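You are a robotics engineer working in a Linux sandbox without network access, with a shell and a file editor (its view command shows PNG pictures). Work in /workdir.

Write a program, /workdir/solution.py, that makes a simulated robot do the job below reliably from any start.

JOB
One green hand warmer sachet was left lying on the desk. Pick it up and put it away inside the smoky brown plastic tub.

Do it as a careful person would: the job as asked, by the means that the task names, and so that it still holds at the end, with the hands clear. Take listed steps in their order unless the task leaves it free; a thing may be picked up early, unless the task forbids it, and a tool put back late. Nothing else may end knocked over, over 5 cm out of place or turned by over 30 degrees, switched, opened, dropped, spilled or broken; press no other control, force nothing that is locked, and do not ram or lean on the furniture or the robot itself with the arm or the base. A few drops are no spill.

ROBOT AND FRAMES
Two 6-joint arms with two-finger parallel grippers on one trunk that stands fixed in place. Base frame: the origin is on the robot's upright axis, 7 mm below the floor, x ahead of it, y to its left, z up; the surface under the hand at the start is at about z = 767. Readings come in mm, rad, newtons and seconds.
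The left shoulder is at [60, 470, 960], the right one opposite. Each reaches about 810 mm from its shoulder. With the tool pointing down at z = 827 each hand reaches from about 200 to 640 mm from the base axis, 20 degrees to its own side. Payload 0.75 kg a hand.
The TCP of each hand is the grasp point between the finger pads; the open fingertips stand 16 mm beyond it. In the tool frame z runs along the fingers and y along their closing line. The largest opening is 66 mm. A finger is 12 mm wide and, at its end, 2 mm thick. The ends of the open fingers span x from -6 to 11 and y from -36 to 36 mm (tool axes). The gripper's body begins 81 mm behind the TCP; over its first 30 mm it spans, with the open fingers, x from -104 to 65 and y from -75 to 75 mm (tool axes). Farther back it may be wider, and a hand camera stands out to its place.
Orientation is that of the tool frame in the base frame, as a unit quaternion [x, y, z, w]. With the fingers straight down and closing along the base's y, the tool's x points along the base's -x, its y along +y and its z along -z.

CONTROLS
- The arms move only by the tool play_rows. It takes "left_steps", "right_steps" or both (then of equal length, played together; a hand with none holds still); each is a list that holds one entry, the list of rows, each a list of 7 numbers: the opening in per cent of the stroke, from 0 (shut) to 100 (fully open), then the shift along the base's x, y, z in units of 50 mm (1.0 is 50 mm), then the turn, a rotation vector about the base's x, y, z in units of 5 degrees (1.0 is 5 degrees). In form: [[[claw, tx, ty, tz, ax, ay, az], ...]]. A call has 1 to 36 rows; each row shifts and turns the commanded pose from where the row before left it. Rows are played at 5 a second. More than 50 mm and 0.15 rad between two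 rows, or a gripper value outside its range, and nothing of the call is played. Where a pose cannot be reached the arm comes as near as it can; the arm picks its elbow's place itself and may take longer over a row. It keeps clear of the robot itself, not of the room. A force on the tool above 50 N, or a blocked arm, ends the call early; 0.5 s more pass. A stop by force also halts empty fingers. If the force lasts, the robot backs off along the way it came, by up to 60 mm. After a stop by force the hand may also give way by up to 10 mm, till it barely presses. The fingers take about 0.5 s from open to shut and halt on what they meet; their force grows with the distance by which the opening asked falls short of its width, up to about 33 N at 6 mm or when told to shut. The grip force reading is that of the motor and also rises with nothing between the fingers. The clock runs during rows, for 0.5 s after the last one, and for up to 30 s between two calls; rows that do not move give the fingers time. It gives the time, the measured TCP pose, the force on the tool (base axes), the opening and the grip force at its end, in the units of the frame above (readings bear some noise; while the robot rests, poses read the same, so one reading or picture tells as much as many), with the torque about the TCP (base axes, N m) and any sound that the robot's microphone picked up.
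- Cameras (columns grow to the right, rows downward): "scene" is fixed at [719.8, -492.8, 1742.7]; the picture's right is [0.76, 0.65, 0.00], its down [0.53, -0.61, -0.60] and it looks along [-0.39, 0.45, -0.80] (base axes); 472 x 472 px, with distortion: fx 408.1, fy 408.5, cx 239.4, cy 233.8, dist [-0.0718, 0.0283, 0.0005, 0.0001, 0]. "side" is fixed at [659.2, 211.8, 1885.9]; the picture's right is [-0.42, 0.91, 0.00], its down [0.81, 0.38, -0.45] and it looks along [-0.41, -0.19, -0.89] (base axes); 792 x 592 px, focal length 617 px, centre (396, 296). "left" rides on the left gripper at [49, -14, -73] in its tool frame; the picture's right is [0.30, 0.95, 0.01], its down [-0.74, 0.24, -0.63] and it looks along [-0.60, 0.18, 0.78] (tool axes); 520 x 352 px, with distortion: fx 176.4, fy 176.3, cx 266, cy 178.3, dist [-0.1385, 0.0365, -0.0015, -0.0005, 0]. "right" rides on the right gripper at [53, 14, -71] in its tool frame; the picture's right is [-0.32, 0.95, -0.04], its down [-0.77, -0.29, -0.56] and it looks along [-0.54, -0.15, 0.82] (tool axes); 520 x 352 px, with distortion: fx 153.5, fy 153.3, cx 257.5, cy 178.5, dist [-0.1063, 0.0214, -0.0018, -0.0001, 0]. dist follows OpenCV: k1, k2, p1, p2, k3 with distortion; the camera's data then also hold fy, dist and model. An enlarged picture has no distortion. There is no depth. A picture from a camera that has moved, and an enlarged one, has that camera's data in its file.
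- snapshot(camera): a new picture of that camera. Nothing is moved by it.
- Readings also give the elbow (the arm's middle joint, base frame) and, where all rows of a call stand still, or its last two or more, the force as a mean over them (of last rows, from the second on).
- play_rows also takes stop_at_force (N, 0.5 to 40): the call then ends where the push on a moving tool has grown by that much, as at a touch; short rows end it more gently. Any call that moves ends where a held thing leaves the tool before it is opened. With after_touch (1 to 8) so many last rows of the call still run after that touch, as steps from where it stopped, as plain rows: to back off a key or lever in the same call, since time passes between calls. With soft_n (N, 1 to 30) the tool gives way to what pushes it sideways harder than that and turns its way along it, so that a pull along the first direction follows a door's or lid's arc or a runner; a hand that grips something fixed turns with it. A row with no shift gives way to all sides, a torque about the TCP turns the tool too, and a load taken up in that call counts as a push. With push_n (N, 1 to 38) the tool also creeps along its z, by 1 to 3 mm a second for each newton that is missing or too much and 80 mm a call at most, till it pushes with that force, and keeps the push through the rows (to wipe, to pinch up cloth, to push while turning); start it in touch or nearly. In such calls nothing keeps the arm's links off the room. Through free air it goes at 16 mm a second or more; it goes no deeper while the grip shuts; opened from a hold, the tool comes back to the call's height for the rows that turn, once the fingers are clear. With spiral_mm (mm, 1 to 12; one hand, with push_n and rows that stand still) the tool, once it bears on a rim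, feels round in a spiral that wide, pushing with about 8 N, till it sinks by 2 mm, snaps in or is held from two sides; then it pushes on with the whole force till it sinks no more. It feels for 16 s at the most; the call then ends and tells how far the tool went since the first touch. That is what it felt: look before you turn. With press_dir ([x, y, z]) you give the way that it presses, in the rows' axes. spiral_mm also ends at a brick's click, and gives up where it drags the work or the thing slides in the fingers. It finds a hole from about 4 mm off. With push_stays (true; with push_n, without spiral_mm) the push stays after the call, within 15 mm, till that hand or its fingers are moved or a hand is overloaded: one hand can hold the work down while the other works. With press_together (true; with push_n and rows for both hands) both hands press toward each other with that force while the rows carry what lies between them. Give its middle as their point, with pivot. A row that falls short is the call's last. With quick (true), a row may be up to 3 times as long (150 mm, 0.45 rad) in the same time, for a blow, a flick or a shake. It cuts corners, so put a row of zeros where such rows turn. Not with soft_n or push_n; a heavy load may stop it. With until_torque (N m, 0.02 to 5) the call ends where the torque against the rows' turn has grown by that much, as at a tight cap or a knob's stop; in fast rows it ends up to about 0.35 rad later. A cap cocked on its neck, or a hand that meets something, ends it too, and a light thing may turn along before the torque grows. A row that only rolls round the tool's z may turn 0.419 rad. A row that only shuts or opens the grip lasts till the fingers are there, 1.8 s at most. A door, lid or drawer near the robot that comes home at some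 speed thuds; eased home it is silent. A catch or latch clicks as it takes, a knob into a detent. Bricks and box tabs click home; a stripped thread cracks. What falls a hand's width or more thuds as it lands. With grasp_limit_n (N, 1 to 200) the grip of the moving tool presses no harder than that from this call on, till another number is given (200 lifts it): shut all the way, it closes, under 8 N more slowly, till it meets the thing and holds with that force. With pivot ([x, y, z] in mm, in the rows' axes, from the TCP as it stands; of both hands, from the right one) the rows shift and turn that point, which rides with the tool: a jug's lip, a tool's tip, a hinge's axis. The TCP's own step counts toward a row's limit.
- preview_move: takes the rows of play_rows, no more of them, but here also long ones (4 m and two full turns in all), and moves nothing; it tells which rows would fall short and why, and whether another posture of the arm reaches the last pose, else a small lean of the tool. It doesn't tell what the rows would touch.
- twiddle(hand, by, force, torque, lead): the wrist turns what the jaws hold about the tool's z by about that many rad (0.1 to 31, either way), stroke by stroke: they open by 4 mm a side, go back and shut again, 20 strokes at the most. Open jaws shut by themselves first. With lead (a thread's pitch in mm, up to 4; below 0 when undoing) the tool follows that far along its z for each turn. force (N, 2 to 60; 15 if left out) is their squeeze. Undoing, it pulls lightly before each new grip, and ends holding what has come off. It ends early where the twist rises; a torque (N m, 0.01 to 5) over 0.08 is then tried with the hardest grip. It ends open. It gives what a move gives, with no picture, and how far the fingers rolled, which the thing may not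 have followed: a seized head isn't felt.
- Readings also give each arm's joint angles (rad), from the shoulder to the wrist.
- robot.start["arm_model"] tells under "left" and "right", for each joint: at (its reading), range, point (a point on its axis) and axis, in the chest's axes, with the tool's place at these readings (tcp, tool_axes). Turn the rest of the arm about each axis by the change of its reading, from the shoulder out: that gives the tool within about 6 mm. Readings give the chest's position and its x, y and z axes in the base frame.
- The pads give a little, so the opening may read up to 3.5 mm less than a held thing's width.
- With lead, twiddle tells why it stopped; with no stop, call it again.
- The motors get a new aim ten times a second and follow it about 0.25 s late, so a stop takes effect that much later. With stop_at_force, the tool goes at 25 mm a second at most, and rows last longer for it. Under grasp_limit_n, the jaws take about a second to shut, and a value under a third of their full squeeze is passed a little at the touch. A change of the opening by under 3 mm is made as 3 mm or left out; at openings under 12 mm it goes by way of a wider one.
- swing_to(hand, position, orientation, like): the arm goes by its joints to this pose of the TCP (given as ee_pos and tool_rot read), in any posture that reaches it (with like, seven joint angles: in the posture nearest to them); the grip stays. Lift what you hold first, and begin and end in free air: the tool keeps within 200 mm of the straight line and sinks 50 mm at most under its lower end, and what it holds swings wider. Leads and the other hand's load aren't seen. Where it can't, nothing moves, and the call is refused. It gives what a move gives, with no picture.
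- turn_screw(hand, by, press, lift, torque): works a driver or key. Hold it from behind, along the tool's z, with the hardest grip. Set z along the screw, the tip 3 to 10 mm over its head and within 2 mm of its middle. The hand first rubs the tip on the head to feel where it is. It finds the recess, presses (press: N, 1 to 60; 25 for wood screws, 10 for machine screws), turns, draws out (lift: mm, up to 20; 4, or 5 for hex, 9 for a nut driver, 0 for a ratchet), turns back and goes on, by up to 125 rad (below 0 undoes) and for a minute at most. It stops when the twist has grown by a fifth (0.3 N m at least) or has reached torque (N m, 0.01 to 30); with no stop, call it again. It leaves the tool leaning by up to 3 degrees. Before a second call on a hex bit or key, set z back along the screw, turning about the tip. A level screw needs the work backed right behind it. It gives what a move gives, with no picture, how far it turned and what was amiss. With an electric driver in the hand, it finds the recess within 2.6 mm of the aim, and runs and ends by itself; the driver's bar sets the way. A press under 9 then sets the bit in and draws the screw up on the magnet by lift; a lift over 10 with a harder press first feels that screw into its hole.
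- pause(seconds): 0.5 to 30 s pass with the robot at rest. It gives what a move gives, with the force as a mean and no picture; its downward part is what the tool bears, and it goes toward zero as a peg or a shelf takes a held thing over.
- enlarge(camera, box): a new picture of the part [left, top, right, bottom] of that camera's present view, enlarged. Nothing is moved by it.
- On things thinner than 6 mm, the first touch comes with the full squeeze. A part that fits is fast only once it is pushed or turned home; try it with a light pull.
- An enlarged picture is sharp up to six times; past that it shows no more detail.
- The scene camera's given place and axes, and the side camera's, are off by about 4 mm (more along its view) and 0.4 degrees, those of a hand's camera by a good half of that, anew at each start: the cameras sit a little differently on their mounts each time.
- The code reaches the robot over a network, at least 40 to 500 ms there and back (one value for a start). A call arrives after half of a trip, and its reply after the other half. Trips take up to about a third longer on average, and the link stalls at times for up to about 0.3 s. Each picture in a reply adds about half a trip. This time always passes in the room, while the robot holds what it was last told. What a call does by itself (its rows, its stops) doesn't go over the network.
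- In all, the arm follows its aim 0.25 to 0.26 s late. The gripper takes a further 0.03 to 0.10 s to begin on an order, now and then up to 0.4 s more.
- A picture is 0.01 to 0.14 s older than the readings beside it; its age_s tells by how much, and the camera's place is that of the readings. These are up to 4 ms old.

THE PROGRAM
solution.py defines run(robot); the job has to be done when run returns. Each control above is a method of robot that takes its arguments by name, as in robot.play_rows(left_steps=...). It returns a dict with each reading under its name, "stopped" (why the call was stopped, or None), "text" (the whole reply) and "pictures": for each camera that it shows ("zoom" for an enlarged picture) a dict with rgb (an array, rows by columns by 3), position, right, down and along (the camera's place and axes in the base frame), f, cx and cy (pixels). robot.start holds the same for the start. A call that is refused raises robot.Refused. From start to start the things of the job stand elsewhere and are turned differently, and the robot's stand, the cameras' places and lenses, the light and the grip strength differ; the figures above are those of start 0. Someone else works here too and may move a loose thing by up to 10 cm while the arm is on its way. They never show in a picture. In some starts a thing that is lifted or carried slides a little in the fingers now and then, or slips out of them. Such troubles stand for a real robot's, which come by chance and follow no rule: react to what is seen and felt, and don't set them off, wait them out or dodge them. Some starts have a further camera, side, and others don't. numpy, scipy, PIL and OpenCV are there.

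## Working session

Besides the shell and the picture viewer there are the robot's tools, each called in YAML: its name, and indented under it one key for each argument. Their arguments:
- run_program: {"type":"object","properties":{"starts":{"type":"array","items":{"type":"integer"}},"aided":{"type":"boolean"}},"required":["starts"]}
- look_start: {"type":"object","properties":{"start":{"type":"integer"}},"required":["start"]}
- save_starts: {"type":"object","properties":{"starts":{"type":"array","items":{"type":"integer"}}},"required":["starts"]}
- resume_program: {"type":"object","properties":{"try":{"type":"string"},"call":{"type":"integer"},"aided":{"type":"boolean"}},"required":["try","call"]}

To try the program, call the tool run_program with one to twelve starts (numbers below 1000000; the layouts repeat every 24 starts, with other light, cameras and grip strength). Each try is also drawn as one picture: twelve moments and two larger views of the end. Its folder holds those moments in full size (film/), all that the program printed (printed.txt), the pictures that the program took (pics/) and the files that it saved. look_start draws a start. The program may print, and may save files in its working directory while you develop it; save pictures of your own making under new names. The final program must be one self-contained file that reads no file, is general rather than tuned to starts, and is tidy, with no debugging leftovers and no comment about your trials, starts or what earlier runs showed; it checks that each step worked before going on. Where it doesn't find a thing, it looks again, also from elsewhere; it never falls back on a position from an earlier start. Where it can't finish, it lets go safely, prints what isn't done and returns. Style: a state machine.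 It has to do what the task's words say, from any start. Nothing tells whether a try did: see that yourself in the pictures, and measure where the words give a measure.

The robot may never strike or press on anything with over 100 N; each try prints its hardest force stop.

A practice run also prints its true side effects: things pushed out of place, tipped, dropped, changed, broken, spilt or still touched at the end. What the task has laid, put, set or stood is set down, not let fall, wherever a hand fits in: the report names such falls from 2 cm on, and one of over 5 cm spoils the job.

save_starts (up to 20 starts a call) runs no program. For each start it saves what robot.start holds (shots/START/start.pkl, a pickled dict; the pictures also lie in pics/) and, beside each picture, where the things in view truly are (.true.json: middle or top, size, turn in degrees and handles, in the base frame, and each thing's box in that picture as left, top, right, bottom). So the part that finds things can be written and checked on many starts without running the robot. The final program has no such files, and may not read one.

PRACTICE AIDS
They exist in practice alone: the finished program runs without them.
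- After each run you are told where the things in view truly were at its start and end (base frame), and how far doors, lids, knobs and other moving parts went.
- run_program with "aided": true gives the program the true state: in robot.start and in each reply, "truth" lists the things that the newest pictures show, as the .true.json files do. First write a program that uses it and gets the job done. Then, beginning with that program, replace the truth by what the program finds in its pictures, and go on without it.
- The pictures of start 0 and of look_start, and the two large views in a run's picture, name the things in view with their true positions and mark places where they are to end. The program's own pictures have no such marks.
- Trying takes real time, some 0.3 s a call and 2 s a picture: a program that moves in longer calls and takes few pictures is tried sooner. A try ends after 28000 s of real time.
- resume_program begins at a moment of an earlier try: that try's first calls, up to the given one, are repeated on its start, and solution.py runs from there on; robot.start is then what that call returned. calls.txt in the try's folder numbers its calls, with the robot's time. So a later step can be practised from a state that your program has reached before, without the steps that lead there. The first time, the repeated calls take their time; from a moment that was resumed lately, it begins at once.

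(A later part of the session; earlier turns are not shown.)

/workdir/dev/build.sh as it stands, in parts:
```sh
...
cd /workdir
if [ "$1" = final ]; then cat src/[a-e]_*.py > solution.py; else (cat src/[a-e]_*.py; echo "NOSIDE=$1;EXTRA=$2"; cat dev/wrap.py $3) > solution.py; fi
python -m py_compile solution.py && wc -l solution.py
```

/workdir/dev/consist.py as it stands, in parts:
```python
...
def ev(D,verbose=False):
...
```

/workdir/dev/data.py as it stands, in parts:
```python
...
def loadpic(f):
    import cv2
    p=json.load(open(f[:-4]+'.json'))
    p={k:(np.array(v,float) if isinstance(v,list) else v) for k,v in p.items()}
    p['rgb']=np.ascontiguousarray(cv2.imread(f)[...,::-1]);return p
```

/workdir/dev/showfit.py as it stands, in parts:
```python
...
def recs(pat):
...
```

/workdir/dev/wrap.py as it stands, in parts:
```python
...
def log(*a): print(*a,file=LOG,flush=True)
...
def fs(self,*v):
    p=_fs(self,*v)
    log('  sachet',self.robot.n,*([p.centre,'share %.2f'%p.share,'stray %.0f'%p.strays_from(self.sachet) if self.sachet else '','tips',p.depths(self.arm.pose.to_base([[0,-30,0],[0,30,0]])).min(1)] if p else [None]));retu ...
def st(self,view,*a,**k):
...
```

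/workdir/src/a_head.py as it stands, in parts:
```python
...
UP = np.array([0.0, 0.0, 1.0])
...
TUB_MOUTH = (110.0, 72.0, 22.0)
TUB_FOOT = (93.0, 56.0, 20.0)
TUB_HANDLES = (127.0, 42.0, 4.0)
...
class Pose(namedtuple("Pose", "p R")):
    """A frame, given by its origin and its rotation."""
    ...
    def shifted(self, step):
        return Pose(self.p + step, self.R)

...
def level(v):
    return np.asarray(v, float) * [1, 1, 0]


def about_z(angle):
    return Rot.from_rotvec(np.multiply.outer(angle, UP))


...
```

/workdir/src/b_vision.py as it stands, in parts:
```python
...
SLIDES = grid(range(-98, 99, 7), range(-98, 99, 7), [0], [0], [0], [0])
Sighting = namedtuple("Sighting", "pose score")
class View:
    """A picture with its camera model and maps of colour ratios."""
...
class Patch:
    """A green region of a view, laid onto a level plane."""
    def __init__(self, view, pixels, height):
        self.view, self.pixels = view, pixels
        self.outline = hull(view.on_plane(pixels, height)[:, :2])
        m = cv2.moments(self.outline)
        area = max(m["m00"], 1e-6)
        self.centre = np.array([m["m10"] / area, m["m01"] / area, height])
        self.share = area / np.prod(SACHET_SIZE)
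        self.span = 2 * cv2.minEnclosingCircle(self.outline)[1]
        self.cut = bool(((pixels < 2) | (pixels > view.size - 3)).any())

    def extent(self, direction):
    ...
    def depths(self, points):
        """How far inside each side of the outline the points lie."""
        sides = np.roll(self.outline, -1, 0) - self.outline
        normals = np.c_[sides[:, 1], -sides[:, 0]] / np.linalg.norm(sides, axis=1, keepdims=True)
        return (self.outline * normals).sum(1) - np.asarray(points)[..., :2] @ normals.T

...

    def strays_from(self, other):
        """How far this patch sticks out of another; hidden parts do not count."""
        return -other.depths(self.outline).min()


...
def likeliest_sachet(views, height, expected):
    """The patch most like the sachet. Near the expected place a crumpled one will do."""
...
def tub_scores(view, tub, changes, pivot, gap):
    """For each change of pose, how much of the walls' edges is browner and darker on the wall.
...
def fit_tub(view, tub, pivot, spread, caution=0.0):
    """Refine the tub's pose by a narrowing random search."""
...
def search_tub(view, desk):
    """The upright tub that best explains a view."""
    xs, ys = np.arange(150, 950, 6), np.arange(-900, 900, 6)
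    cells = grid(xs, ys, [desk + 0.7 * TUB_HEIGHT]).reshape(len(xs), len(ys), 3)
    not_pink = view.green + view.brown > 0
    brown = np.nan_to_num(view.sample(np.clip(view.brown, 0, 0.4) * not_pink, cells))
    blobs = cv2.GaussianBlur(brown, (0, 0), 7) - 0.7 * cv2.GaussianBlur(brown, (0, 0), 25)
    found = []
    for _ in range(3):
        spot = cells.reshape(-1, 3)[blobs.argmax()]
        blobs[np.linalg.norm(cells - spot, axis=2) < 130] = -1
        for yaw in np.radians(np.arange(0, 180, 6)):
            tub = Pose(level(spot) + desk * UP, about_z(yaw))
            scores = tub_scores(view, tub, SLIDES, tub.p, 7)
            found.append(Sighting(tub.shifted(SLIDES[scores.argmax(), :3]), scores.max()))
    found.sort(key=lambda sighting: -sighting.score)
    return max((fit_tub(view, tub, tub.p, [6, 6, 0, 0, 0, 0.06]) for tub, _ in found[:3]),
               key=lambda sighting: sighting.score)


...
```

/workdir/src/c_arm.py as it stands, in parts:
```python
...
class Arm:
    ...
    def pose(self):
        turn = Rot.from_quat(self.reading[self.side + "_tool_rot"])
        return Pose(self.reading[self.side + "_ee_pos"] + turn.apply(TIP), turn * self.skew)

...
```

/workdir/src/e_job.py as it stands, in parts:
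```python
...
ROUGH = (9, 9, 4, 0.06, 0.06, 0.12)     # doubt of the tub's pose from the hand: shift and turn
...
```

```bash
cd /workdir && cat dev/consist.py dev/showfit.py dev/evalv.py dev/data.py dev/mr.py dev/planall.py
```

```text
import sys; sys.path.insert(0,'dev')
import showfit as S
from showfit import *
def upright(r,h):
    e=Rot.from_rotvec(np.cross(r.pose.R.apply(UP),UP));t=r.pose.turned(e,h.p);return t,e*h.R
def ev(D,verbose=False):
    E=[];O=[]
    for (f,v,h,t,a),(f2,v2,h2,t2,a2) in zip(D,D[1:]):
        if not(a[0]>5 and a2[0]<5 and f.split('/')[1]==f2.split('/')[1]): continue
        r=S.fit_tub(v,t,h.p,ROUGH,.003);r2=S.fit_tub(v2,t2,h2.p,(6,6,4,.035,.035,.05),.002)
        (A,RA),(B,RB)=upright(r,h),upright(r2,h2)
        d=np.r_[B.p-A.p,np.degrees((B.R*A.R.inv()).as_rotvec()[2])];E.append(np.r_[d,r.score,r2.score])
        O.append(f"{f.split('start')[1].split('/')[0]}:{np.linalg.norm(d[:2]):.0f}({r.score:.2f},{r2.score:.2f})")
    E=np.array(E);print('rms',np.sqrt((E[:,:4]**2).mean(0)),'mean',E.mean(0).round(2).tolist(),'max',np.linalg.norm(E[:,:2],axis=1).max().round(1))
    if verbose: print(*O)
if __name__=='__main__':
    ev(recs('runs/01[024]_*'),True)
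import sys,time,re; sys.path.insert(0,'dev')
from data import *; from mont import *
exec(''.join(open(f).read() for f in sorted(glob.glob('src/*.py'))))
np.set_printoptions(precision=1,suppress=True)
def recs(pat):
    out=[]
    for d in sorted(glob.glob(pat)):
        R=pickle.load(open(d+'/rec.pkl','rb'));P=[(f,loadpic(f)) for f in sorted(glob.glob(d+'/pics/*_right.png')+glob.glob(d+'/pics/*_left.png'))]
        k=0
        for n,hand,tub,eye,axes,a in R:
            hand=Pose(*hand)
            c=[(abs(np.linalg.norm(p['position']-hand.p)-np.linalg.norm(eye-hand.p))*20+np.linalg.norm(p['position']-eye),i) for i,(f,p) in enumerate(P) if i>=k]
            i=min(c)[1];k=i;v=View(P[i][1]);v.eye,v.axes=eye,axes;v.rgb=P[i][1]['rgb']
            out.append((P[i][0],v,hand,Pose(*tub),a[0]))
    return out
def ring(d,z):
    o=rounded_outline(*d);o=np.vstack([np.linspace(a,b,8) for a,b in zip(o,np.roll(o,-1,0))]);return np.c_[o,np.full(len(o),z)]
def draw(im,v,tub,col):
    for d,z in((TUB_RIM,120),(TUB_FOOT,0)):
        for u in v.pixels(tub.to_base(ring(d,z)))[::1]:
            if not np.isnan(u[0]): im[int(round(u[1])),int(round(u[0]))]=col
if __name__=='__main__':
    ims=[];L=[]
    for pat in sys.argv[1:]:
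        for f,v,h,t,a in recs(pat)[:2]:
            r=fit_tub(v,t,h.p,a,CAUTION);im=np.clip(v.rgb*(125/np.median(v.rgb[:150])),0,255).astype(np.uint8);draw(im,v,t,(0,0,255));draw(im,v,r.pose,(255,0,0));ims.append(im);L.append(f.split('start')[1].replace('/pics/',':')[:7]+' %.2f'%r.score)
    save('dev/m.png',mont(ims,3,L))
import sys,time; sys.path.insert(0,'dev')
from data import *; from mont import *
exec(open('src/a_head.py').read()+open('src/b_vision.py').read())
np.set_printoptions(precision=0,suppress=True)
def terr(tub,t):
    return tub.p[:2]-t['centre'][:2],(np.degrees(heading(tub.R.apply([1,0,0])))-t['yaw']+90)%180-90
if __name__=='__main__':
  for s in range(int(sys.argv[1]),int(sys.argv[2])):
    d,a,t=load(s);o=''
    for cam in('scene','side'):
        if cam not in d['pictures']: continue
        v=View(d['pictures'][cam]);desk=t['foot_top_z'][0]
        t0=time.time();tub,sc=search_tub(v,desk);e,y=terr(tub,t)
        o+=f' | T{e} {y:.0f} s{sc:.2f} '+' '.join(f"S{np.linalg.norm(p.centre[:2]-a['centre'][:2]):.0f}/{p.share:.2f}{'c'*p.cut}" for p in green_patches(v,desk+4))
    print(s,o)
  print(time.time()-t0)
import pickle,json,glob,numpy as np
def load(s):
    d=pickle.load(open(f'/workdir/shots/{s}/start.pkl','rb'));T={}
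    for f in glob.glob(f'/workdir/shots/{s}/pics/*.true.json'):
        for t in json.load(open(f))['things']: T[t['name']]=t
    return d,T['hand warmer sachet'],T['smoky brown tub']
def loadpic(f):
    import cv2
    p=json.load(open(f[:-4]+'.json'))
    p={k:(np.array(v,float) if isinstance(v,list) else v) for k,v in p.items()}
    p['rgb']=np.ascontiguousarray(cv2.imread(f)[...,::-1]);return p
import sys,glob,os; sys.path.insert(0,'/workdir/dev')
from mont import *
cols=int(sys.argv[1]);H=int(sys.argv[2]);fs=[f for a in sys.argv[3:] for f in sorted(glob.glob(a))]
ims=[cv2.imread(f)[...,::-1] for f in fs]
ims=[cv2.resize(i,None,fx=H/i.shape[0],fy=H/i.shape[0],interpolation=cv2.INTER_AREA) for i in ims]
save('/workdir/dev/m.png',mont(ims,cols,[f.split('/')[1].split('start')[-1]+':'+os.path.basename(f)[:-4] for f in fs]))
import sys,time; sys.path.insert(0,'dev')
from data import *
exec(''.join(open(f).read() for f in sorted(glob.glob('src/*.py'))))
np.set_printoptions(precision=0,suppress=True)
class R: pass
for s in range(24):
    d,a,t=load(s);r=R();r.start=d;desk=t['foot_top_z'][0]
    tub=Pose(level(t['centre'])+desk*UP,about_z(np.radians(t['yaw'])))
    p=likeliest_sachet([View(d['pictures']['scene'])],desk+4,None);o=[]
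    for side in('right','left'):
        arm=Arm(r,side);pl,c=plan_place(arm,tub)
        if pl is None: continue
        g,c2=plan_grasp(arm,p,tub,pl,[])
        if g is None: continue
        an=lambda q:np.degrees([arm.roll(q),np.linalg.norm(arm.coordinates(q)[4:])]).round().astype(int)
        o+=['|',side[0],'%.0f'%(c+c2),'g',an(g.pose),'p',tub.to_local(pl.p).round().astype(int),an(pl)]
    print(s,*o)
```

View /workdir/start0/pics/000_scene.png

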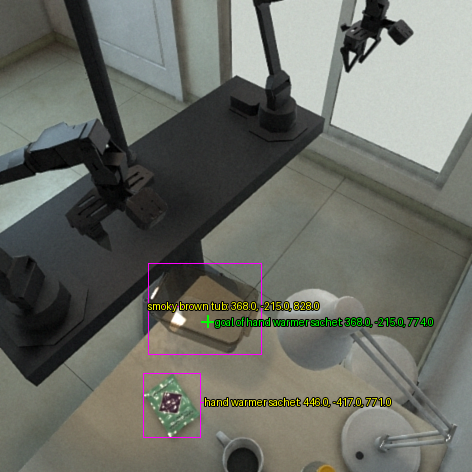

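```bash
cd /workdir && sed -i "s/runs\/01\[024\]_\*/runs\/01[24]_*/" dev/consist.py && time python dev/consist.py && python dev/showfit.py 'runs/014_start10[1246]' 'runs/014_start116' runs/014_start110
```

```text
rms [4.8 4.7 2.3 1.6] mean [2.27, -1.45, 0.05, 0.6, 0.44, 0.34] max 14.8
0:7(0.57,0.36) 1:2(0.41,0.44) 14:9(0.27,0.15) 20:9(0.37,0.21) 21:10(0.37,0.22) 22:1(0.53,0.58) 7:5(0.56,0.39) 9:6(0.24,0.34) 100:3(0.41,0.34) 101:6(0.59,0.44) 102:3(0.51,0.24) 104:4(0.49,0.34) 105:7(0.43,0.40) 106:2(0.38,0.25) 106:5(0.50,0.25) 107:4(0.39,0.32) 108:15(0.49,0.38) 110:2(0.39,0.33) 116:5(0.45,0.27) 98:0(0.44,0.39) 99:12(0.42,0.44)
real	0m23.043s
user	0m18.162s
sys	0m5.751s
```

View /workdir/dev/m.png

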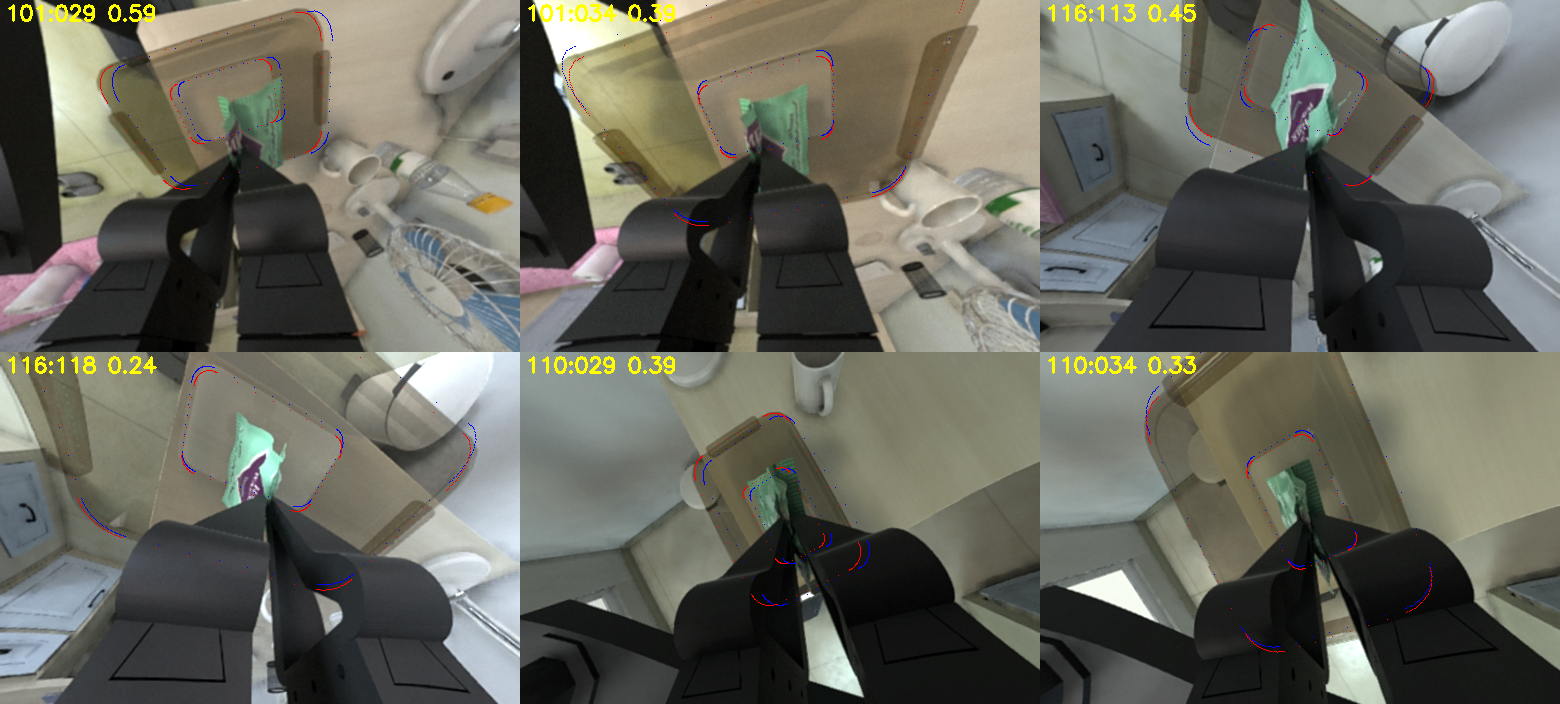

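```bash
cd /workdir && nproc && cat > dev/tunefoot.py <<'E'
import sys; sys.path.insert(0,'dev')
import showfit as S
from consist import *
D=recs('runs/01[24]_*')
for foot in [(93,56,20),(93,56,14),(90,54,16),(96,58,16),(93,53,16),(90,57,16),(96,55,16)]:
    S.TUB_FOOT=foot;print(foot,end=' ');ev(D)
S.TUB_FOOT=(93,56,16)
rng=np.random.default_rng(1)
o=[]
for f,v,h,t,a in D:
    if a[0]<5: continue
    an=rng.uniform(0,6.3);sh=70*np.array([np.cos(an),np.sin(an),0])
    r0=S.fit_tub(v,t,h.p,ROUGH,.003);r=S.fit_tub(v,t.shifted(sh),h.p,ROUGH,.003)
    o.append('%.2f/%.2f(%.0f)'%(r0.score,r.score,np.linalg.norm(r.pose.p-r0.pose.p)))
print(*o)
E
OMP_NUM_THREADS=1 python dev/tunefoot.py
```

```text
2
(93, 56, 20) rms [4.8 4.7 2.3 1.6] mean [2.27, -1.45, 0.05, 0.6, 0.44, 0.34] max 14.8
(93, 56, 14) rms [5.4 5.4 2.  1.8] mean [2.23, -2.85, 0.6, 0.68, 0.43, 0.34] max 15.7
(90, 54, 16) rms [4.8 4.4 2.3 1.5] mean [2.9, -1.98, -0.11, 0.53, 0.45, 0.35] max 12.3
(96, 58, 16) rms [6.  5.4 2.7 2.2] mean [1.2, -3.21, 0.43, 1.22, 0.41, 0.3] max 15.1
(93, 53, 16) rms [3.5 4.4 1.8 1.6] mean [1.14, -1.45, 0.26, 0.71, 0.44, 0.35] max 13.0
(90, 57, 16) rms [5.1 5.  1.9 1.9] mean [2.84, -3.2, 0.43, 0.63, 0.45, 0.34] max 14.0
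(96, 55, 16) rms [4.5 5.5 2.1 1.5] mean [0.85, -1.99, 0.25, 0.58, 0.42, 0.32] max 13.1
0.56/0.53(3) 0.40/0.31(36) 0.27/0.25(8) 0.37/0.35(4) 0.19/0.19(17) 0.37/0.09(22) 0.54/0.22(62) 0.56/0.55(3) 0.24/0.22(8) 0.41/0.43(5) 0.59/0.59(3) 0.51/0.46(8) 0.48/0.47(2) 0.43/0.39(9) 0.39/0.33(3) 0.50/0.42(4) 0.40/0.40(2) 0.48/0.49(1) 0.38/0.53(6) 0.45/0.44(4) 0.45/0.43(5) 0.42/0.44(5)
```

```bash
cd /workdir && sed -i 's/TUB_FOOT = (93.0, 56.0, 20.0)/TUB_FOOT = (92.0, 54.0, 18.0)/' src/a_head.py && python dev/showfit.py runs/012_start14 runs/012_start9 runs/014_start108
```

```text
(no output)
```

View /workdir/dev/m.png

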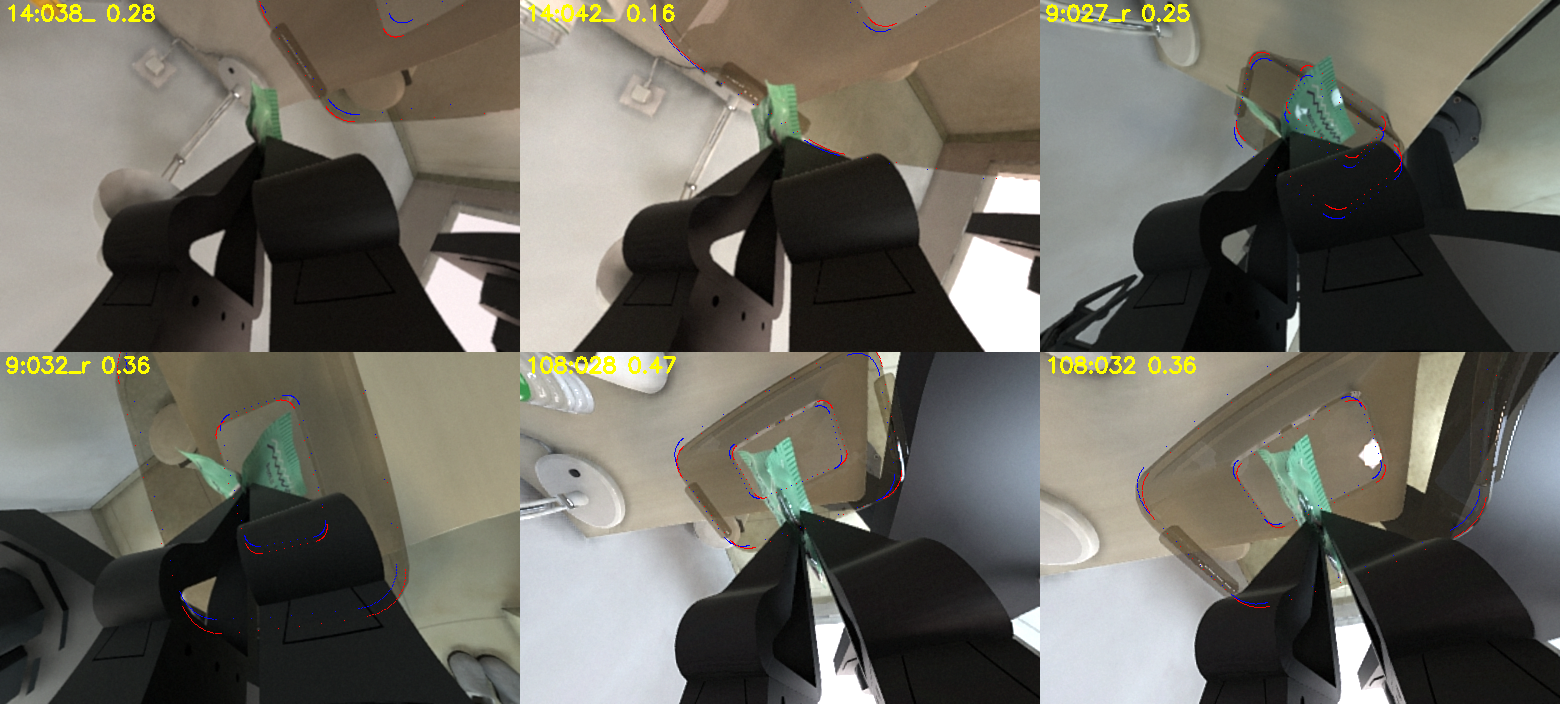

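```bash
cd /workdir && grep -v moved runs/014_start116/log.txt | dev/sq 150 | sed -n 1,75p
```

```text
SURVEY
 sachet 2 [526.4 -55.9 764. ] share 0.99 tips [-206. -179.]
 tub [398.7 121. 760. ] 47 0.62
 tub [401. 126.8 760. ] 47 0.51
CHOOSE_ARM
 3 r 9.5 [12.3 -364.2 72.7] -> [285.2 -470.2 1146.6] F [9 1.3 4.4] w 66 0.1 S [524 -55 769] T [397 122 826]
APPROACH
 4 l 14.3 [245.5 -125. -260.5] -> [513.4 -15.3 860.7] F [2.8 -4.3 5] w 60 0 S [524 -55 769] T [397 122 826]
 grasp [539.5 -44.3 764. ] [-48.4 -26.2 -23.2 0. ] [0.7 0.7 0. ] err [-21.6 23.6 82.1]
ALIGN
 sachet 5 [525.3 -52.1 764. ] share 1.04 stray 10 tips [18.1 2.6]
 8 l 17.2 [22. -18.3 -62.2] -> [534.4 -31.1 794.5] F [-4 5.6 5.2] w 60 0 S [524 -55 769] T [397 122 826]
 sachet 9 [527.2 -63.7 764. ] share 1.28 stray 37 tips [39.9 12.7]
 grasp [540.1 -39. 764. ] [-48.4 -26.2 -23.2 0. ] [0.7 0.7 0. ] err [-1.1 2.6 15.9]
APPROACH
 12 l 20.6 [-0.5 0.5 151.7] -> [533.8 -31.7 915.2] F [24.8 -26 0.9] w 60 0.1 S [524 -55 769] T [397 122 826]
 13 l 21.8 [0.1 1.1 31. ] -> [535.4 -32.7 945.7] F [19.6 -20.3 -0.5] w 60 0.1 S [524 -55 769] T [397 122 826]
 14 l 24.2 [-17.9 14.1 -89.6] -> [518.6 -17.3 889.9] F [3 -3.3 5.3] w 60 0 S [524 -55 769] T [397 122 826]
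 15 l 25.4 [-1.1 -1.3 -33.8] -> [517.4 -17 853.6] F [-6.8 9.9 3.3] w 60 0 S [524 -55 769] T [397 122 826]
 grasp [545.4 -41.1 764. ] [-38.8 -21.9 -27.3 0. ] [0.6 0.8 0. ] err [-22.4 19.7 75.1]
ALIGN
 sachet 16 [528.3 -51.8 764. ] share 1.00 stray 3 tips [24.7 0.4]
 19 l 28.1 [19.5 -12.7 -55.1] -> [533.5 -30 796.9] F [-7.6 7.5 4.8] w 60 0.1 S [524 -55 769] T [397 122 826]
 sachet 20 [531.8 -74.4 764. ] share 1.51 stray 74 tips [41.7 16.5]
 grasp [542.5 -34.1 764. ] [-38.8 -21.9 -27.3 0. ] [0.6 0.8 0. ] err [-3.5 -0.3 18.3]
APPROACH
 23 l 31.6 [-0.5 0.5 149.3] -> [535.3 -31.1 916.5] F [25.4 -27.5 -0.2] w 60 0.1 S [524 -55 769] T [397 122 826]
 24 l 32.8 [-2.3 1.6 29.7] -> [533.8 -31.3 947.3] F [24.1 -28.2 2] w 60 0 S [524 -55 769] T [397 122 826]
 25 l 35.2 [-10.1 7.8 -94.7] -> [522.7 -21.5 884.8] F [3.2 -3.2 6.5] w 60 0 S [524 -55 769] T [397 122 826]
 26 l 36.2 [1. -2. -32.2] -> [523.9 -19.7 847.5] F [-15.4 17.2 2.4] w 60 0 S [524 -55 769] T [397 122 826]
 grasp [552.4 -56.5 764. ] [-49.1 -30.2 -26.2 0. ] [0.8 0.7 0. ] err [-23. 30.6 69.6]
ALIGN
 sachet 27 [528.5 -52.9 764. ] share 0.98 stray 2 tips [26.1 11.3]
 30 l 38.7 [12.1 -15.7 -49.6] -> [534.6 -34.9 797.5] F [-16.6 17.2 6.3] w 60 0 S [524 -55 769] T [397 122 826]
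 sachet 31 [528.1 -73.9 764. ] share 1.49 stray 63 tips [43.8 13.7]
 grasp [541.4 -41.7 764. ] [-49.1 -30.2 -26.2 0. ] [0.8 0.7 0. ] err [-1.5 0.6 19.5]
APPROACH
 34 l 42.2 [0. -0. 148.5] -> [534.8 -37.6 914.4] F [14.9 -15.8 -3] w 60 0.1 S [524 -55 769] T [397 122 826]
 35 l 43.4 [-0.2 2.7 31.6] -> [534.8 -37 944.8] F [3.7 -4.3 -7.6] w 60 0 S [524 -55 769] T [397 122 826]
 36 l 45.8 [-14.2 14.4 -92.2] -> [522.3 -22.1 890.4] F [2.1 -2.8 4.9] w 60 0 S [524 -55 769] T [397 122 826]
 37 l 47 [-1.7 -0.5 -37.8] -> [520.2 -19.5 850.7] F [-3.4 3.5 5.1] w 60 0 S [524 -55 769] T [397 122 826]
 grasp [549.1 -55.8 764. ] [-49.3 -30.3 -26.1 0. ] [0.8 0.7 0. ] err [-23.5 30. 72.8]
ALIGN
 sachet 38 [527.3 -52.4 764. ] share 0.98 stray 3 tips [24.8 10.2]
 41 l 49.6 [14.7 -15.3 -52.8] -> [532.9 -35.4 795.9] F [-10.1 10.1 4.8] w 60 0.1 S [524 -55 769] T [397 122 826]
 sachet 42 [526.7 -76.7 764. ] share 1.57 stray 70 tips [43.2 15.9]
 grasp [540.3 -41.1 764. ] [-49.3 -30.3 -26.1 0. ] [0.8 0.7 0. ] err [-2.1 -0.6 18. ]
APPROACH
 45 l 53.1 [0. -0. 150.] -> [532.9 -36.9 913.4] F [-0.6 -0.2 -7.9] w 60 0.1 S [524 -55 769] T [397 122 826]
 46 l 54.3 [0. 1.5 32.5] -> [534.3 -36.9 947.5] F [-1.2 2.3 -8.1] w 60 0.1 S [524 -55 769] T [397 122 826]
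 47 l 56.7 [-12.6 13.4 -94.9] -> [523.9 -21.5 887.7] F [3.8 -3 5.6] w 60 0 S [524 -55 769] T [397 122 826]
 48 l 57.9 [-2.2 -2. -35.1] -> [521.1 -22.7 852.1] F [1.1 -1.6 5.2] w 60 0.1 S [524 -55 769] T [397 122 826]
 grasp [550.1 -56.8 764. ] [-49.5 -30.4 -26. 0. ] [0.8 0.6 0. ] err [-23.5 27.7 74.3]
ALIGN
 sachet 49 [528.8 -52.2 764. ] share 0.97 stray 3 tips [26. 13.7]
 52 l 60.6 [15. -12.3 -54.2] -> [532.3 -35.5 794.8] F [-7.6 7.7 4.8] w 60 0 S [524 -55 769] T [397 122 826]
 sachet 53 [526.2 -76.5 764. ] share 1.58 stray 67 tips [42.9 16.5]
 grasp [541.6 -41.4 764. ] [-49.5 -30.4 -26. 0. ] [0.8 0.6 0. ] err [-4. -0.5 16.9]
APPROACH
 56 l 64.2 [0. 0. 151.1] -> [532.8 -36.2 911.3] F [0.1 -0.2 -8.6] w 60 0.2 S [524 -55 769] T [397 122 826]
 57 l 65.4 [-0.5 0.7 34.6] -> [534.5 -36.6 945.9] F [4.8 -5.1 -7.1] w 60 0 S [524 -55 769] T [397 122 826]
 58 l 67.8 [-13.1 13.5 -93.3] -> [523.7 -21.8 890.4] F [3.3 -2.7 6.1] w 60 0 S [524 -55 769] T [397 122 826]
 59 l 69 [-2.3 -1.3 -37.8] -> [521.1 -20.6 852.3] F [2.7 -3 6.3] w 60 0 S [524 -55 769] T [397 122 826]
 grasp [549.8 -56.3 764. ] [-49.5 -30.4 -26. 0. ] [0.8 0.6 0. ] err [-23.2 29.4 74.4]
ALIGN
 sachet 60 [528. -52.1 764. ] share 0.97 stray 4 tips [26.1 12. ]
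 63 l 71.7 [14.2 -14.3 -54.4] -> [531.1 -34 792.9] F [-14.8 15.1 4.5] w 60 0.1 S [524 -55 769] T [397 122 826]
 sachet 64 [524.1 -74.9 764. ] share 1.55 stray 64 tips [41.3 17.1]
 grasp [540.7 -41.3 764. ] [-49.5 -30.4 -26. 0. ] [0.8 0.6 0. ] err [-4.3 1. 15. ]
APPROACH
 67 l 75.2 [0. 0. 153.] -> [532.6 -37 913.1] F [3 -2.7 -6.6] w 60 0.1 S [524 -55 769] T [397 122 826]
 68 l 76.3 [-1.5 3. 32.8] -> [532.4 -34.5 947] F [0.8 1.2 -8.2] w 60 0.2 S [524 -55 769] T [397 122 826]
 69 l 79.1 [-16.6 17.5 -90.9] -> [517 -17 892.7] F [2.3 -3.5 6.3] w 60 0.1 S [524 -55 769] T [397 122 826]
 70 l 80.3 [-1.2 -0. -36.6] -> [513.9 -18.4 857.6] F [1.9 -3.9 6.3] w 60 0.1 S [524 -55 769] T [397 122 826]
 grasp [546.9 -34.7 764. ] [-29.6 -17.3 -30.4 0. ] [0.5 0.9 0. ] err [-26.9 12.7 79.1]
```

```bash
cd /workdir && grep -v moved runs/014_start106/log.txt | dev/sq 160 | sed -n '/^CARRY/,/^RELEASE/p' | head -50
```

```text
CARRY
 33 r 46.3 [-133.2 193.4 -0.6] -> [467.4 72.5 1003.4] F [-20.1 -28.7 -8.2] w 1.8 15.1 S [468 82 978] T [446 72 816]
 34 r 47.3 [-0.1 1.3 -26.2] -> [465.6 75.6 951] F [22.7 32 1.9] w 1.8 15 S [465 85 926] T [446 72 816]
 35 r 48.4 [1.7 -1.8 26.2] -> [467.6 74.8 971.7] F [3.5 7.6 -6.9] w 1.6 15.2 S [467 85 947] T [446 72 816]
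 place [30. -6. 39.5] [-45.6 22.8 -16.3 0. ] desk 755 tubz 755
AIM
 SIGHT 36 True 0.46 [-0.1 4. -0.8] yaw -1.7 skew [-1.8 -1.6 0. ] abs [444.7 72.1 754. ]
 39 r 51.4 [-2.8 -1. -71.6] -> [464.1 71.8 933.6] F [-20.5 -26.1 -3.6] w 1.8 15 S [461 81 910] T [446 72 816]
 40 r 52.8 [0.6 2. -33.5] -> [463.7 73 900.2] F [-10.2 -12.7 1.5] w 1.6 15 S [460 82 876] T [446 72 816]
 place [24. -6. 33.] [-48.4 22.1 -13.3 0. ] desk 755 tubz 754
ENTER
 SIGHT 41 True 0.27 [10. -9.6 -3.1] yaw -0.2 skew [-0.9 -0.2 0. ] abs [454.6 62.5 750.9]
 44 r 55.8 [11.2 -8.2 -51.1] -> [474.2 65.4 848.3] F [-10.8 -13.2 2] w 1.8 15.3 S [467 75 825] T [446 72 816]
 place [24. -6. 33.] [-47.1 20.9 -14.4 0. ] desk 755 tubz 751
 tail [0.6 22.6 -13.4 25.6] lowest 54.1618231303936
LOWER
 47 r 58.4 [1. -0.3 -50.5] -> [477.8 67.3 810.3] F [-19.9 -23.9 8] w 1 13 S [470 71 790] T [447 71 817]
 48 r 59.5 [-2.6 -2.2 -12.5] -> [479.6 66 808] F [-18 -23.5 14.1] w 1.4 14.3 S [472 70 788] T [448 71 817]
 49 r 60.5 [-4.4 -0.9 -10.2] -> [479.7 66.2 807.7] F [9 8 17.7] w 1.4 14.7 S [473 70 788] T [448 71 817]
 50 r 61.5 [-4.5 -1.1 -9.9] -> [471 63.4 783.2] F [6.4 7.6 10.9] w 1.6 14.7 S [465 62 772] T [451 56 820]
 FAIL the hand did not get down into the tub
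 AT [19.4 -4.7 18.3] over desk 14
 tail [-4.9 5.1 -7.9 -4.9] lowest 9.1618231303936
BACK_OFF
 51 r 64.9 [-1.6 -2.2 194.1] -> [464.6 59.9 932.7] F [22.6 27.7 1.3] w 1.8 15.4 S [457 73 909] T [431 43 816]
 52 r 66.3 [4.8 1.4 44.5] -> [468.1 62.6 973.7] F [11.2 14.3 -2.6] w 1.8 15.5 S [461 77 951] T [431 43 816]
CARRY
 tub [426.9 46.4 754.8] 54 0.44
 tub [427.3 39.1 754.8] 59 0.46
 tub [427.9 36.6 754.8] 58 0.84
 56 r 75.2 [-39.7 -40.3 6.1] -> [431.4 21.6 983.6] F [-0.8 -0.5 -8.5] w 1.8 15.2 S [421 31 956] T [431 43 816]
 place [-6. -6. 33.] [-36. 6.5 -4.7 0. ] desk 755 tubz 755
AIM
 SIGHT 57 True 0.65 [4.1 5.6 -1.5] yaw -4 skew [0.2 0.2 0. ] abs [432. 42.2 753.3]
 60 r 78.6 [14.9 25.2 -81.9] -> [444.6 44.7 931] F [-7.4 -9.6 2.4] w 1.6 15.1 S [435 54 904] T [431 43 816]
 61 r 80 [1.7 2.1 -29.3] -> [444.4 47.3 898.9] F [-20.6 -26.5 -3.3] w 1.8 15.2 S [434 55 872] T [431 43 816]
 place [18. -6. 33.] [-36.1 14.5 -8.7 0. ] desk 755 tubz 753
ENTER
 SIGHT 62 False 0.27 [0. 0. 0.] yaw 0 skew [0. 0. 0.] abs [432. 42.2 753.3]
 65 r 82.8 [-0.8 -4.3 -48.4] -> [442.1 41.4 851.1] F [-19.7 -25.8 -0.4] w 1.8 15.5 S [431 47 824] T [431 43 816]
 place [12. -6. 33.] [-36.2 13. -7.2 0. ] desk 755 tubz 753
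 tail [57.8 21.8 -8.2 31.8] lowest 23.1618231303936
LOWER
 68 r 85.4 [1.8 2. -49.4] -> [443.1 43.7 801.4] F [-20.9 -27 2.4] w 1.8 15.3 S [432 42 781] T [431 43 816]
 AT [11.8 -5.2 32.7] over desk 31
 tail [20. 20. -4. 9.] lowest 11.1618231303936
RELEASE
```

```bash
cd /workdir && python - <<'E'
import re
p='src/b_vision.py';s=open(p).read()
s=s.replace('''        self.cut = bool(((pixels < 2) | (pixels > view.size - 3)).any())
''','')
s=s.replace('''    def strays_from(self, other):
        """How far this patch sticks out of another; hidden parts do not count."""
        return -other.depths(self.outline).min()
''','''    def true_to_size(self):
        """A patch that comes out larger than the sachet lies on a somewhat higher plane."""
        excess = 1 - np.sqrt(min(1 / self.share, 1))
        rise = min(excess * (self.view.eye[2] - self.centre[2]), 15)
        return Patch(self.view, self.pixels, self.centre[2] + rise)
''')
s=s.replace('''        for yaw in np.radians(np.arange(0, 180, 6)):
            tub = Pose(level(spot) + desk * UP, about_z(yaw))
            scores = tub_scores(view, tub, SLIDES, tub.p, 7)
            found.append(Sighting(tub.shifted(SLIDES[scores.argmax(), :3]), scores.max()))
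''','''        for yaw in np.radians(np.arange(0, 180, 9)):
            tub = Pose(level(spot) + desk * UP, about_z(yaw))
            scores = tub_scores(view, tub, slides, tub.p, 8)
            found.append(Sighting(tub.shifted(slides[scores.argmax(), :3]), scores.max()))
''').replace('''    found = []
    for _ in range(3):
        spot''','''    found, slides = [], SLIDES[::2]
    for _ in range(3):
        spot''')
open(p,'w').write(s)
s=open('dev/evalv.py').read().replace("{'c'*p.cut}","");open('dev/evalv.py','w').write(s)
s=open('dev/wrap.py').read().replace("'stray %.0f'%p.strays_from(self.sachet) if self.sachet else '',","");open('dev/wrap.py','w').write(s)
E
cat > dev/shrink.py <<'E'
import sys,re; sys.path.insert(0,'dev')
from showfit import *
for d in sorted(glob.glob('runs/014_*')):
    L=open(d+'/log.txt').read().split('\n');S=None;st=None;o=[]
    for l in L:
        if re.match('[A-Z_]+$',l): st=l
        m=re.search(r'S \[(.*?)\]',l)
        if m: S=np.array(eval('['+m.group(1)+']'))
        m=re.match(r'  sachet (\d+) \[',l)
        if m and st in('ALIGN',) and len(o)<4:
            f=glob.glob(d+'/pics/%03d_[lr]*.png'%int(m.group(1)))
            if not f: continue
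            p=likeliest_sachet([View(loadpic(f[0]))],764,S)
            if p is None: continue
            q=p.true_to_size();o.append('%.2f %s>%s z%.0f'%(p.share,(p.centre-S)[:2].round().astype(int),(q.centre-S)[:2].round().astype(int),q.centre[2]-S[2]))
    print(d[-3:],*o,sep=' | ')
E
python dev/shrink.py; ls runs/014_start116/pics | head -20; python dev/evalv.py 0 40 | cut -c1-110
```

```text
100
101
102
104
105
106
107
108
110
116 | 0.98 [3 3]>[3 3] z-5
t98
t99
000_left.json
000_left.png
000_right.json
000_right.png
000_scene.json
000_scene.png
000_side.json
000_side.png
001_scene.json
001_scene.png
002_side.json
002_side.png
006_left.json
006_left.png
007_scene.json
007_scene.png
008_side.json
008_side.png
010_left.json
010_left.png
0  | T[1. 2.] -3 s0.43 S2/0.92 | T[ 8. -2.] 0 s0.69 S8/0.97
1  | T[1. 2.] 0 s0.62 S2/0.98 S423/0.04 | T[3. 2.] -0 s0.84 S5/1.03 S446/0.12
2  | T[-2.  8.] -1 s0.36 S8/0.99 | T[-1. -0.] -0 s0.75 S4/0.98
3  | T[4. 2.] 1 s0.45 S7/0.98 | T[-1. -7.] 2 s0.53 S3/1.01
4  | T[ 4. -0.] 0 s0.55 S4/0.96 | T[ 5. -2.] 0 s0.60 S5/0.99 S449/0.06
5  | T[-12.   9.] 1 s0.70 S12/1.01 S357/0.14 | T[-2. -0.] 1 s0.48 S4/1.01 S355/0.07
6  | T[-1. -2.] -2 s0.52 S1/0.98 | T[-1.  1.] -0 s0.79 S2/1.01 S414/0.12
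7  | T[-6.  6.] -4 s0.34 S7/1.02 | T[1. 1.] 1 s0.30 S2/1.00 S302/0.03
8  | T[-5. -4.] -2 s0.57 S9/0.99 S286/0.01 | T[ 1. -1.] -0 s0.50 S3/1.03 S307/0.04
9  | T[2. 7.] -1 s0.50 S3/0.98 | T[-2.  2.] 1 s0.46 S6/1.01 S379/0.06
10  | T[6. 2.] 1 s0.56 S5/1.00 | T[-3.  1.] 0 s0.81 S3/1.00 S484/0.02
11  | T[-3. -2.] -1 s0.63 S3/0.98 | T[-2. -2.] 1 s0.44 S3/1.01
12  | T[-2.  2.] 3 s0.58 S2/1.00 S302/0.09 | T[ 2. -2.] 1 s0.57 S2/0.96 S324/0.02
13  | T[  5. -11.] 1 s0.59 S5/1.00 | T[2. 1.] 1 s0.63 S1/0.99 S463/0.02
14  | T[ 3. -1.] 1 s0.76 S5/1.01 | T[5. 7.] 0 s0.62 S7/0.99
15  | T[ 6. -8.] 1 s0.64 S8/0.97 | T[ 3. -1.] 0 s0.64 S2/0.98
16  | T[-13.   3.] 2 s0.55 S4/1.00 S362/0.02 | T[ 1. -3.] -0 s0.70 S4/1.00
17  | T[ 3. -3.] 1 s0.61 S4/0.98 | T[-1. -6.] 1 s0.57 S6/1.01
18  | T[ 1. -3.] 0 s0.61 S5/1.03 | T[-1.  4.] -0 s0.70 S6/0.98 S385/0.09
19  | T[-1.  7.] 4 s0.62 S3/0.99 | T[2. 2.] -1 s0.77 S2/0.99
20  | T[1. 6.] 2 s0.56 S5/1.03 | T[-0.  3.] 2 s0.59 S4/1.02
21  | T[-4. -7.] -2 s0.46 S9/1.03 | T[-1. -5.] 1 s0.58 S5/1.00
22  | T[ 6. -2.] 0 s0.43 S6/0.97 | T[-6. -5.] -0 s0.75 S8/0.99
23  | T[-4.  2.] 1 s0.34 S11/0.86 S340/0.11 | T[-1.  2.] -0 s0.65 S2/0.99 S282/0.01
24  | T[-2. -2.] -1 s0.65 S3/0.95 | T[-2.  0.] -0 s0.68 S3/1.00
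25  | T[-2.  5.] 1 s0.57 S6/0.99 | T[-4.  7.] 0 s0.68 S10/0.98
26  | T[-10.  10.] 3 s0.44 S10/0.92 | T[ 4. -5.] -0 s0.77 S5/0.95
27  | T[9. 7.] -1 s0.43 S11/0.95 | T[-3.  2.] 0 s0.44 S4/1.01 S432/0.12
28  | T[-9.  5.] -2 s0.58 S8/1.02 | T[-3. -4.] -0 s0.67 S5/0.99 S436/0.04
29  | T[-8.  1.] -1 s0.55 S4/1.04 | T[-6. -3.] -0 s0.62 S9/1.04
30  | T[-3.  5.] -2 s0.55 S5/0.98 | T[4. 2.] -0 s0.82 S4/1.03
31  | T[ 0. -1.] -0 s0.56 S2/1.03 S320/0.16 | T[ 2. -1.] -0 s0.58 S0/1.03
32  | T[-2. -0.] 0 s0.58 S3/0.99 S320/0.02 | T[-3.  1.] -1 s0.62 S7/0.96
33  | T[-4. -4.] 0 s0.59 S2/0.91 | T[ 1. -1.] -0 s0.57 S1/0.94 S880/0.68 S399/0.09
34  | T[3. 3.] 3 s0.64 S5/1.02 | T[1. 8.] -2 s0.53 S7/0.98
35  | T[-1.  1.] -0 s0.61 S2/0.98 | T[ 4. -5.] 0 s0.79 S5/0.99
36  | T[ 8. -4.] 1 s0.35 S12/0.90 S423/0.34 | T[ 6. -4.] 1 s0.68 S8/1.00 S322/0.01
37  | T[5. 4.] -1 s0.56 S7/0.97 S573/0.24 | T[9. 3.] 0 s0.66 S9/0.99
38  | T[-0. -1.] -1 s0.51 S4/0.93 S422/0.18 | T[-2.  2.] 0 s0.80 S3/0.97 S345/0.05
39  | T[ 1. -1.] 0 s0.64 S3/1.05 | T[ 1. -0.] -1 s0.51 S2/1.03 S431/0.07
1.9189813137054443
```

```bash
cd /workdir && sed -i 's/%int(m.group(1)))/%(int(m.group(1))+1))/' dev/shrink.py && python dev/shrink.py
```

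```text
100
101
102 | 1.08 [-4  4]>[-4  5] z-1
104
105
106 | 0.95 [ 4 -1]>[ 4 -1] z6 | 0.88 [ 2 -2]>[ 2 -2] z6
107 | 1.03 [-2  2]>[-2  2] z-1 | 0.98 [-5  1]>[-5  1] z-3
108
110
116 | 1.04 [1 3]>[0 4] z-3 | 1.28 [ 3 -9]>[-3  1] z2 | 0.97 [5 3]>[5 3] z-5
t98
t99 | 0.97 [ 2 -5]>[ 2 -5] z3 | 0.94 [-1 -2]>[-1 -2] z3
```

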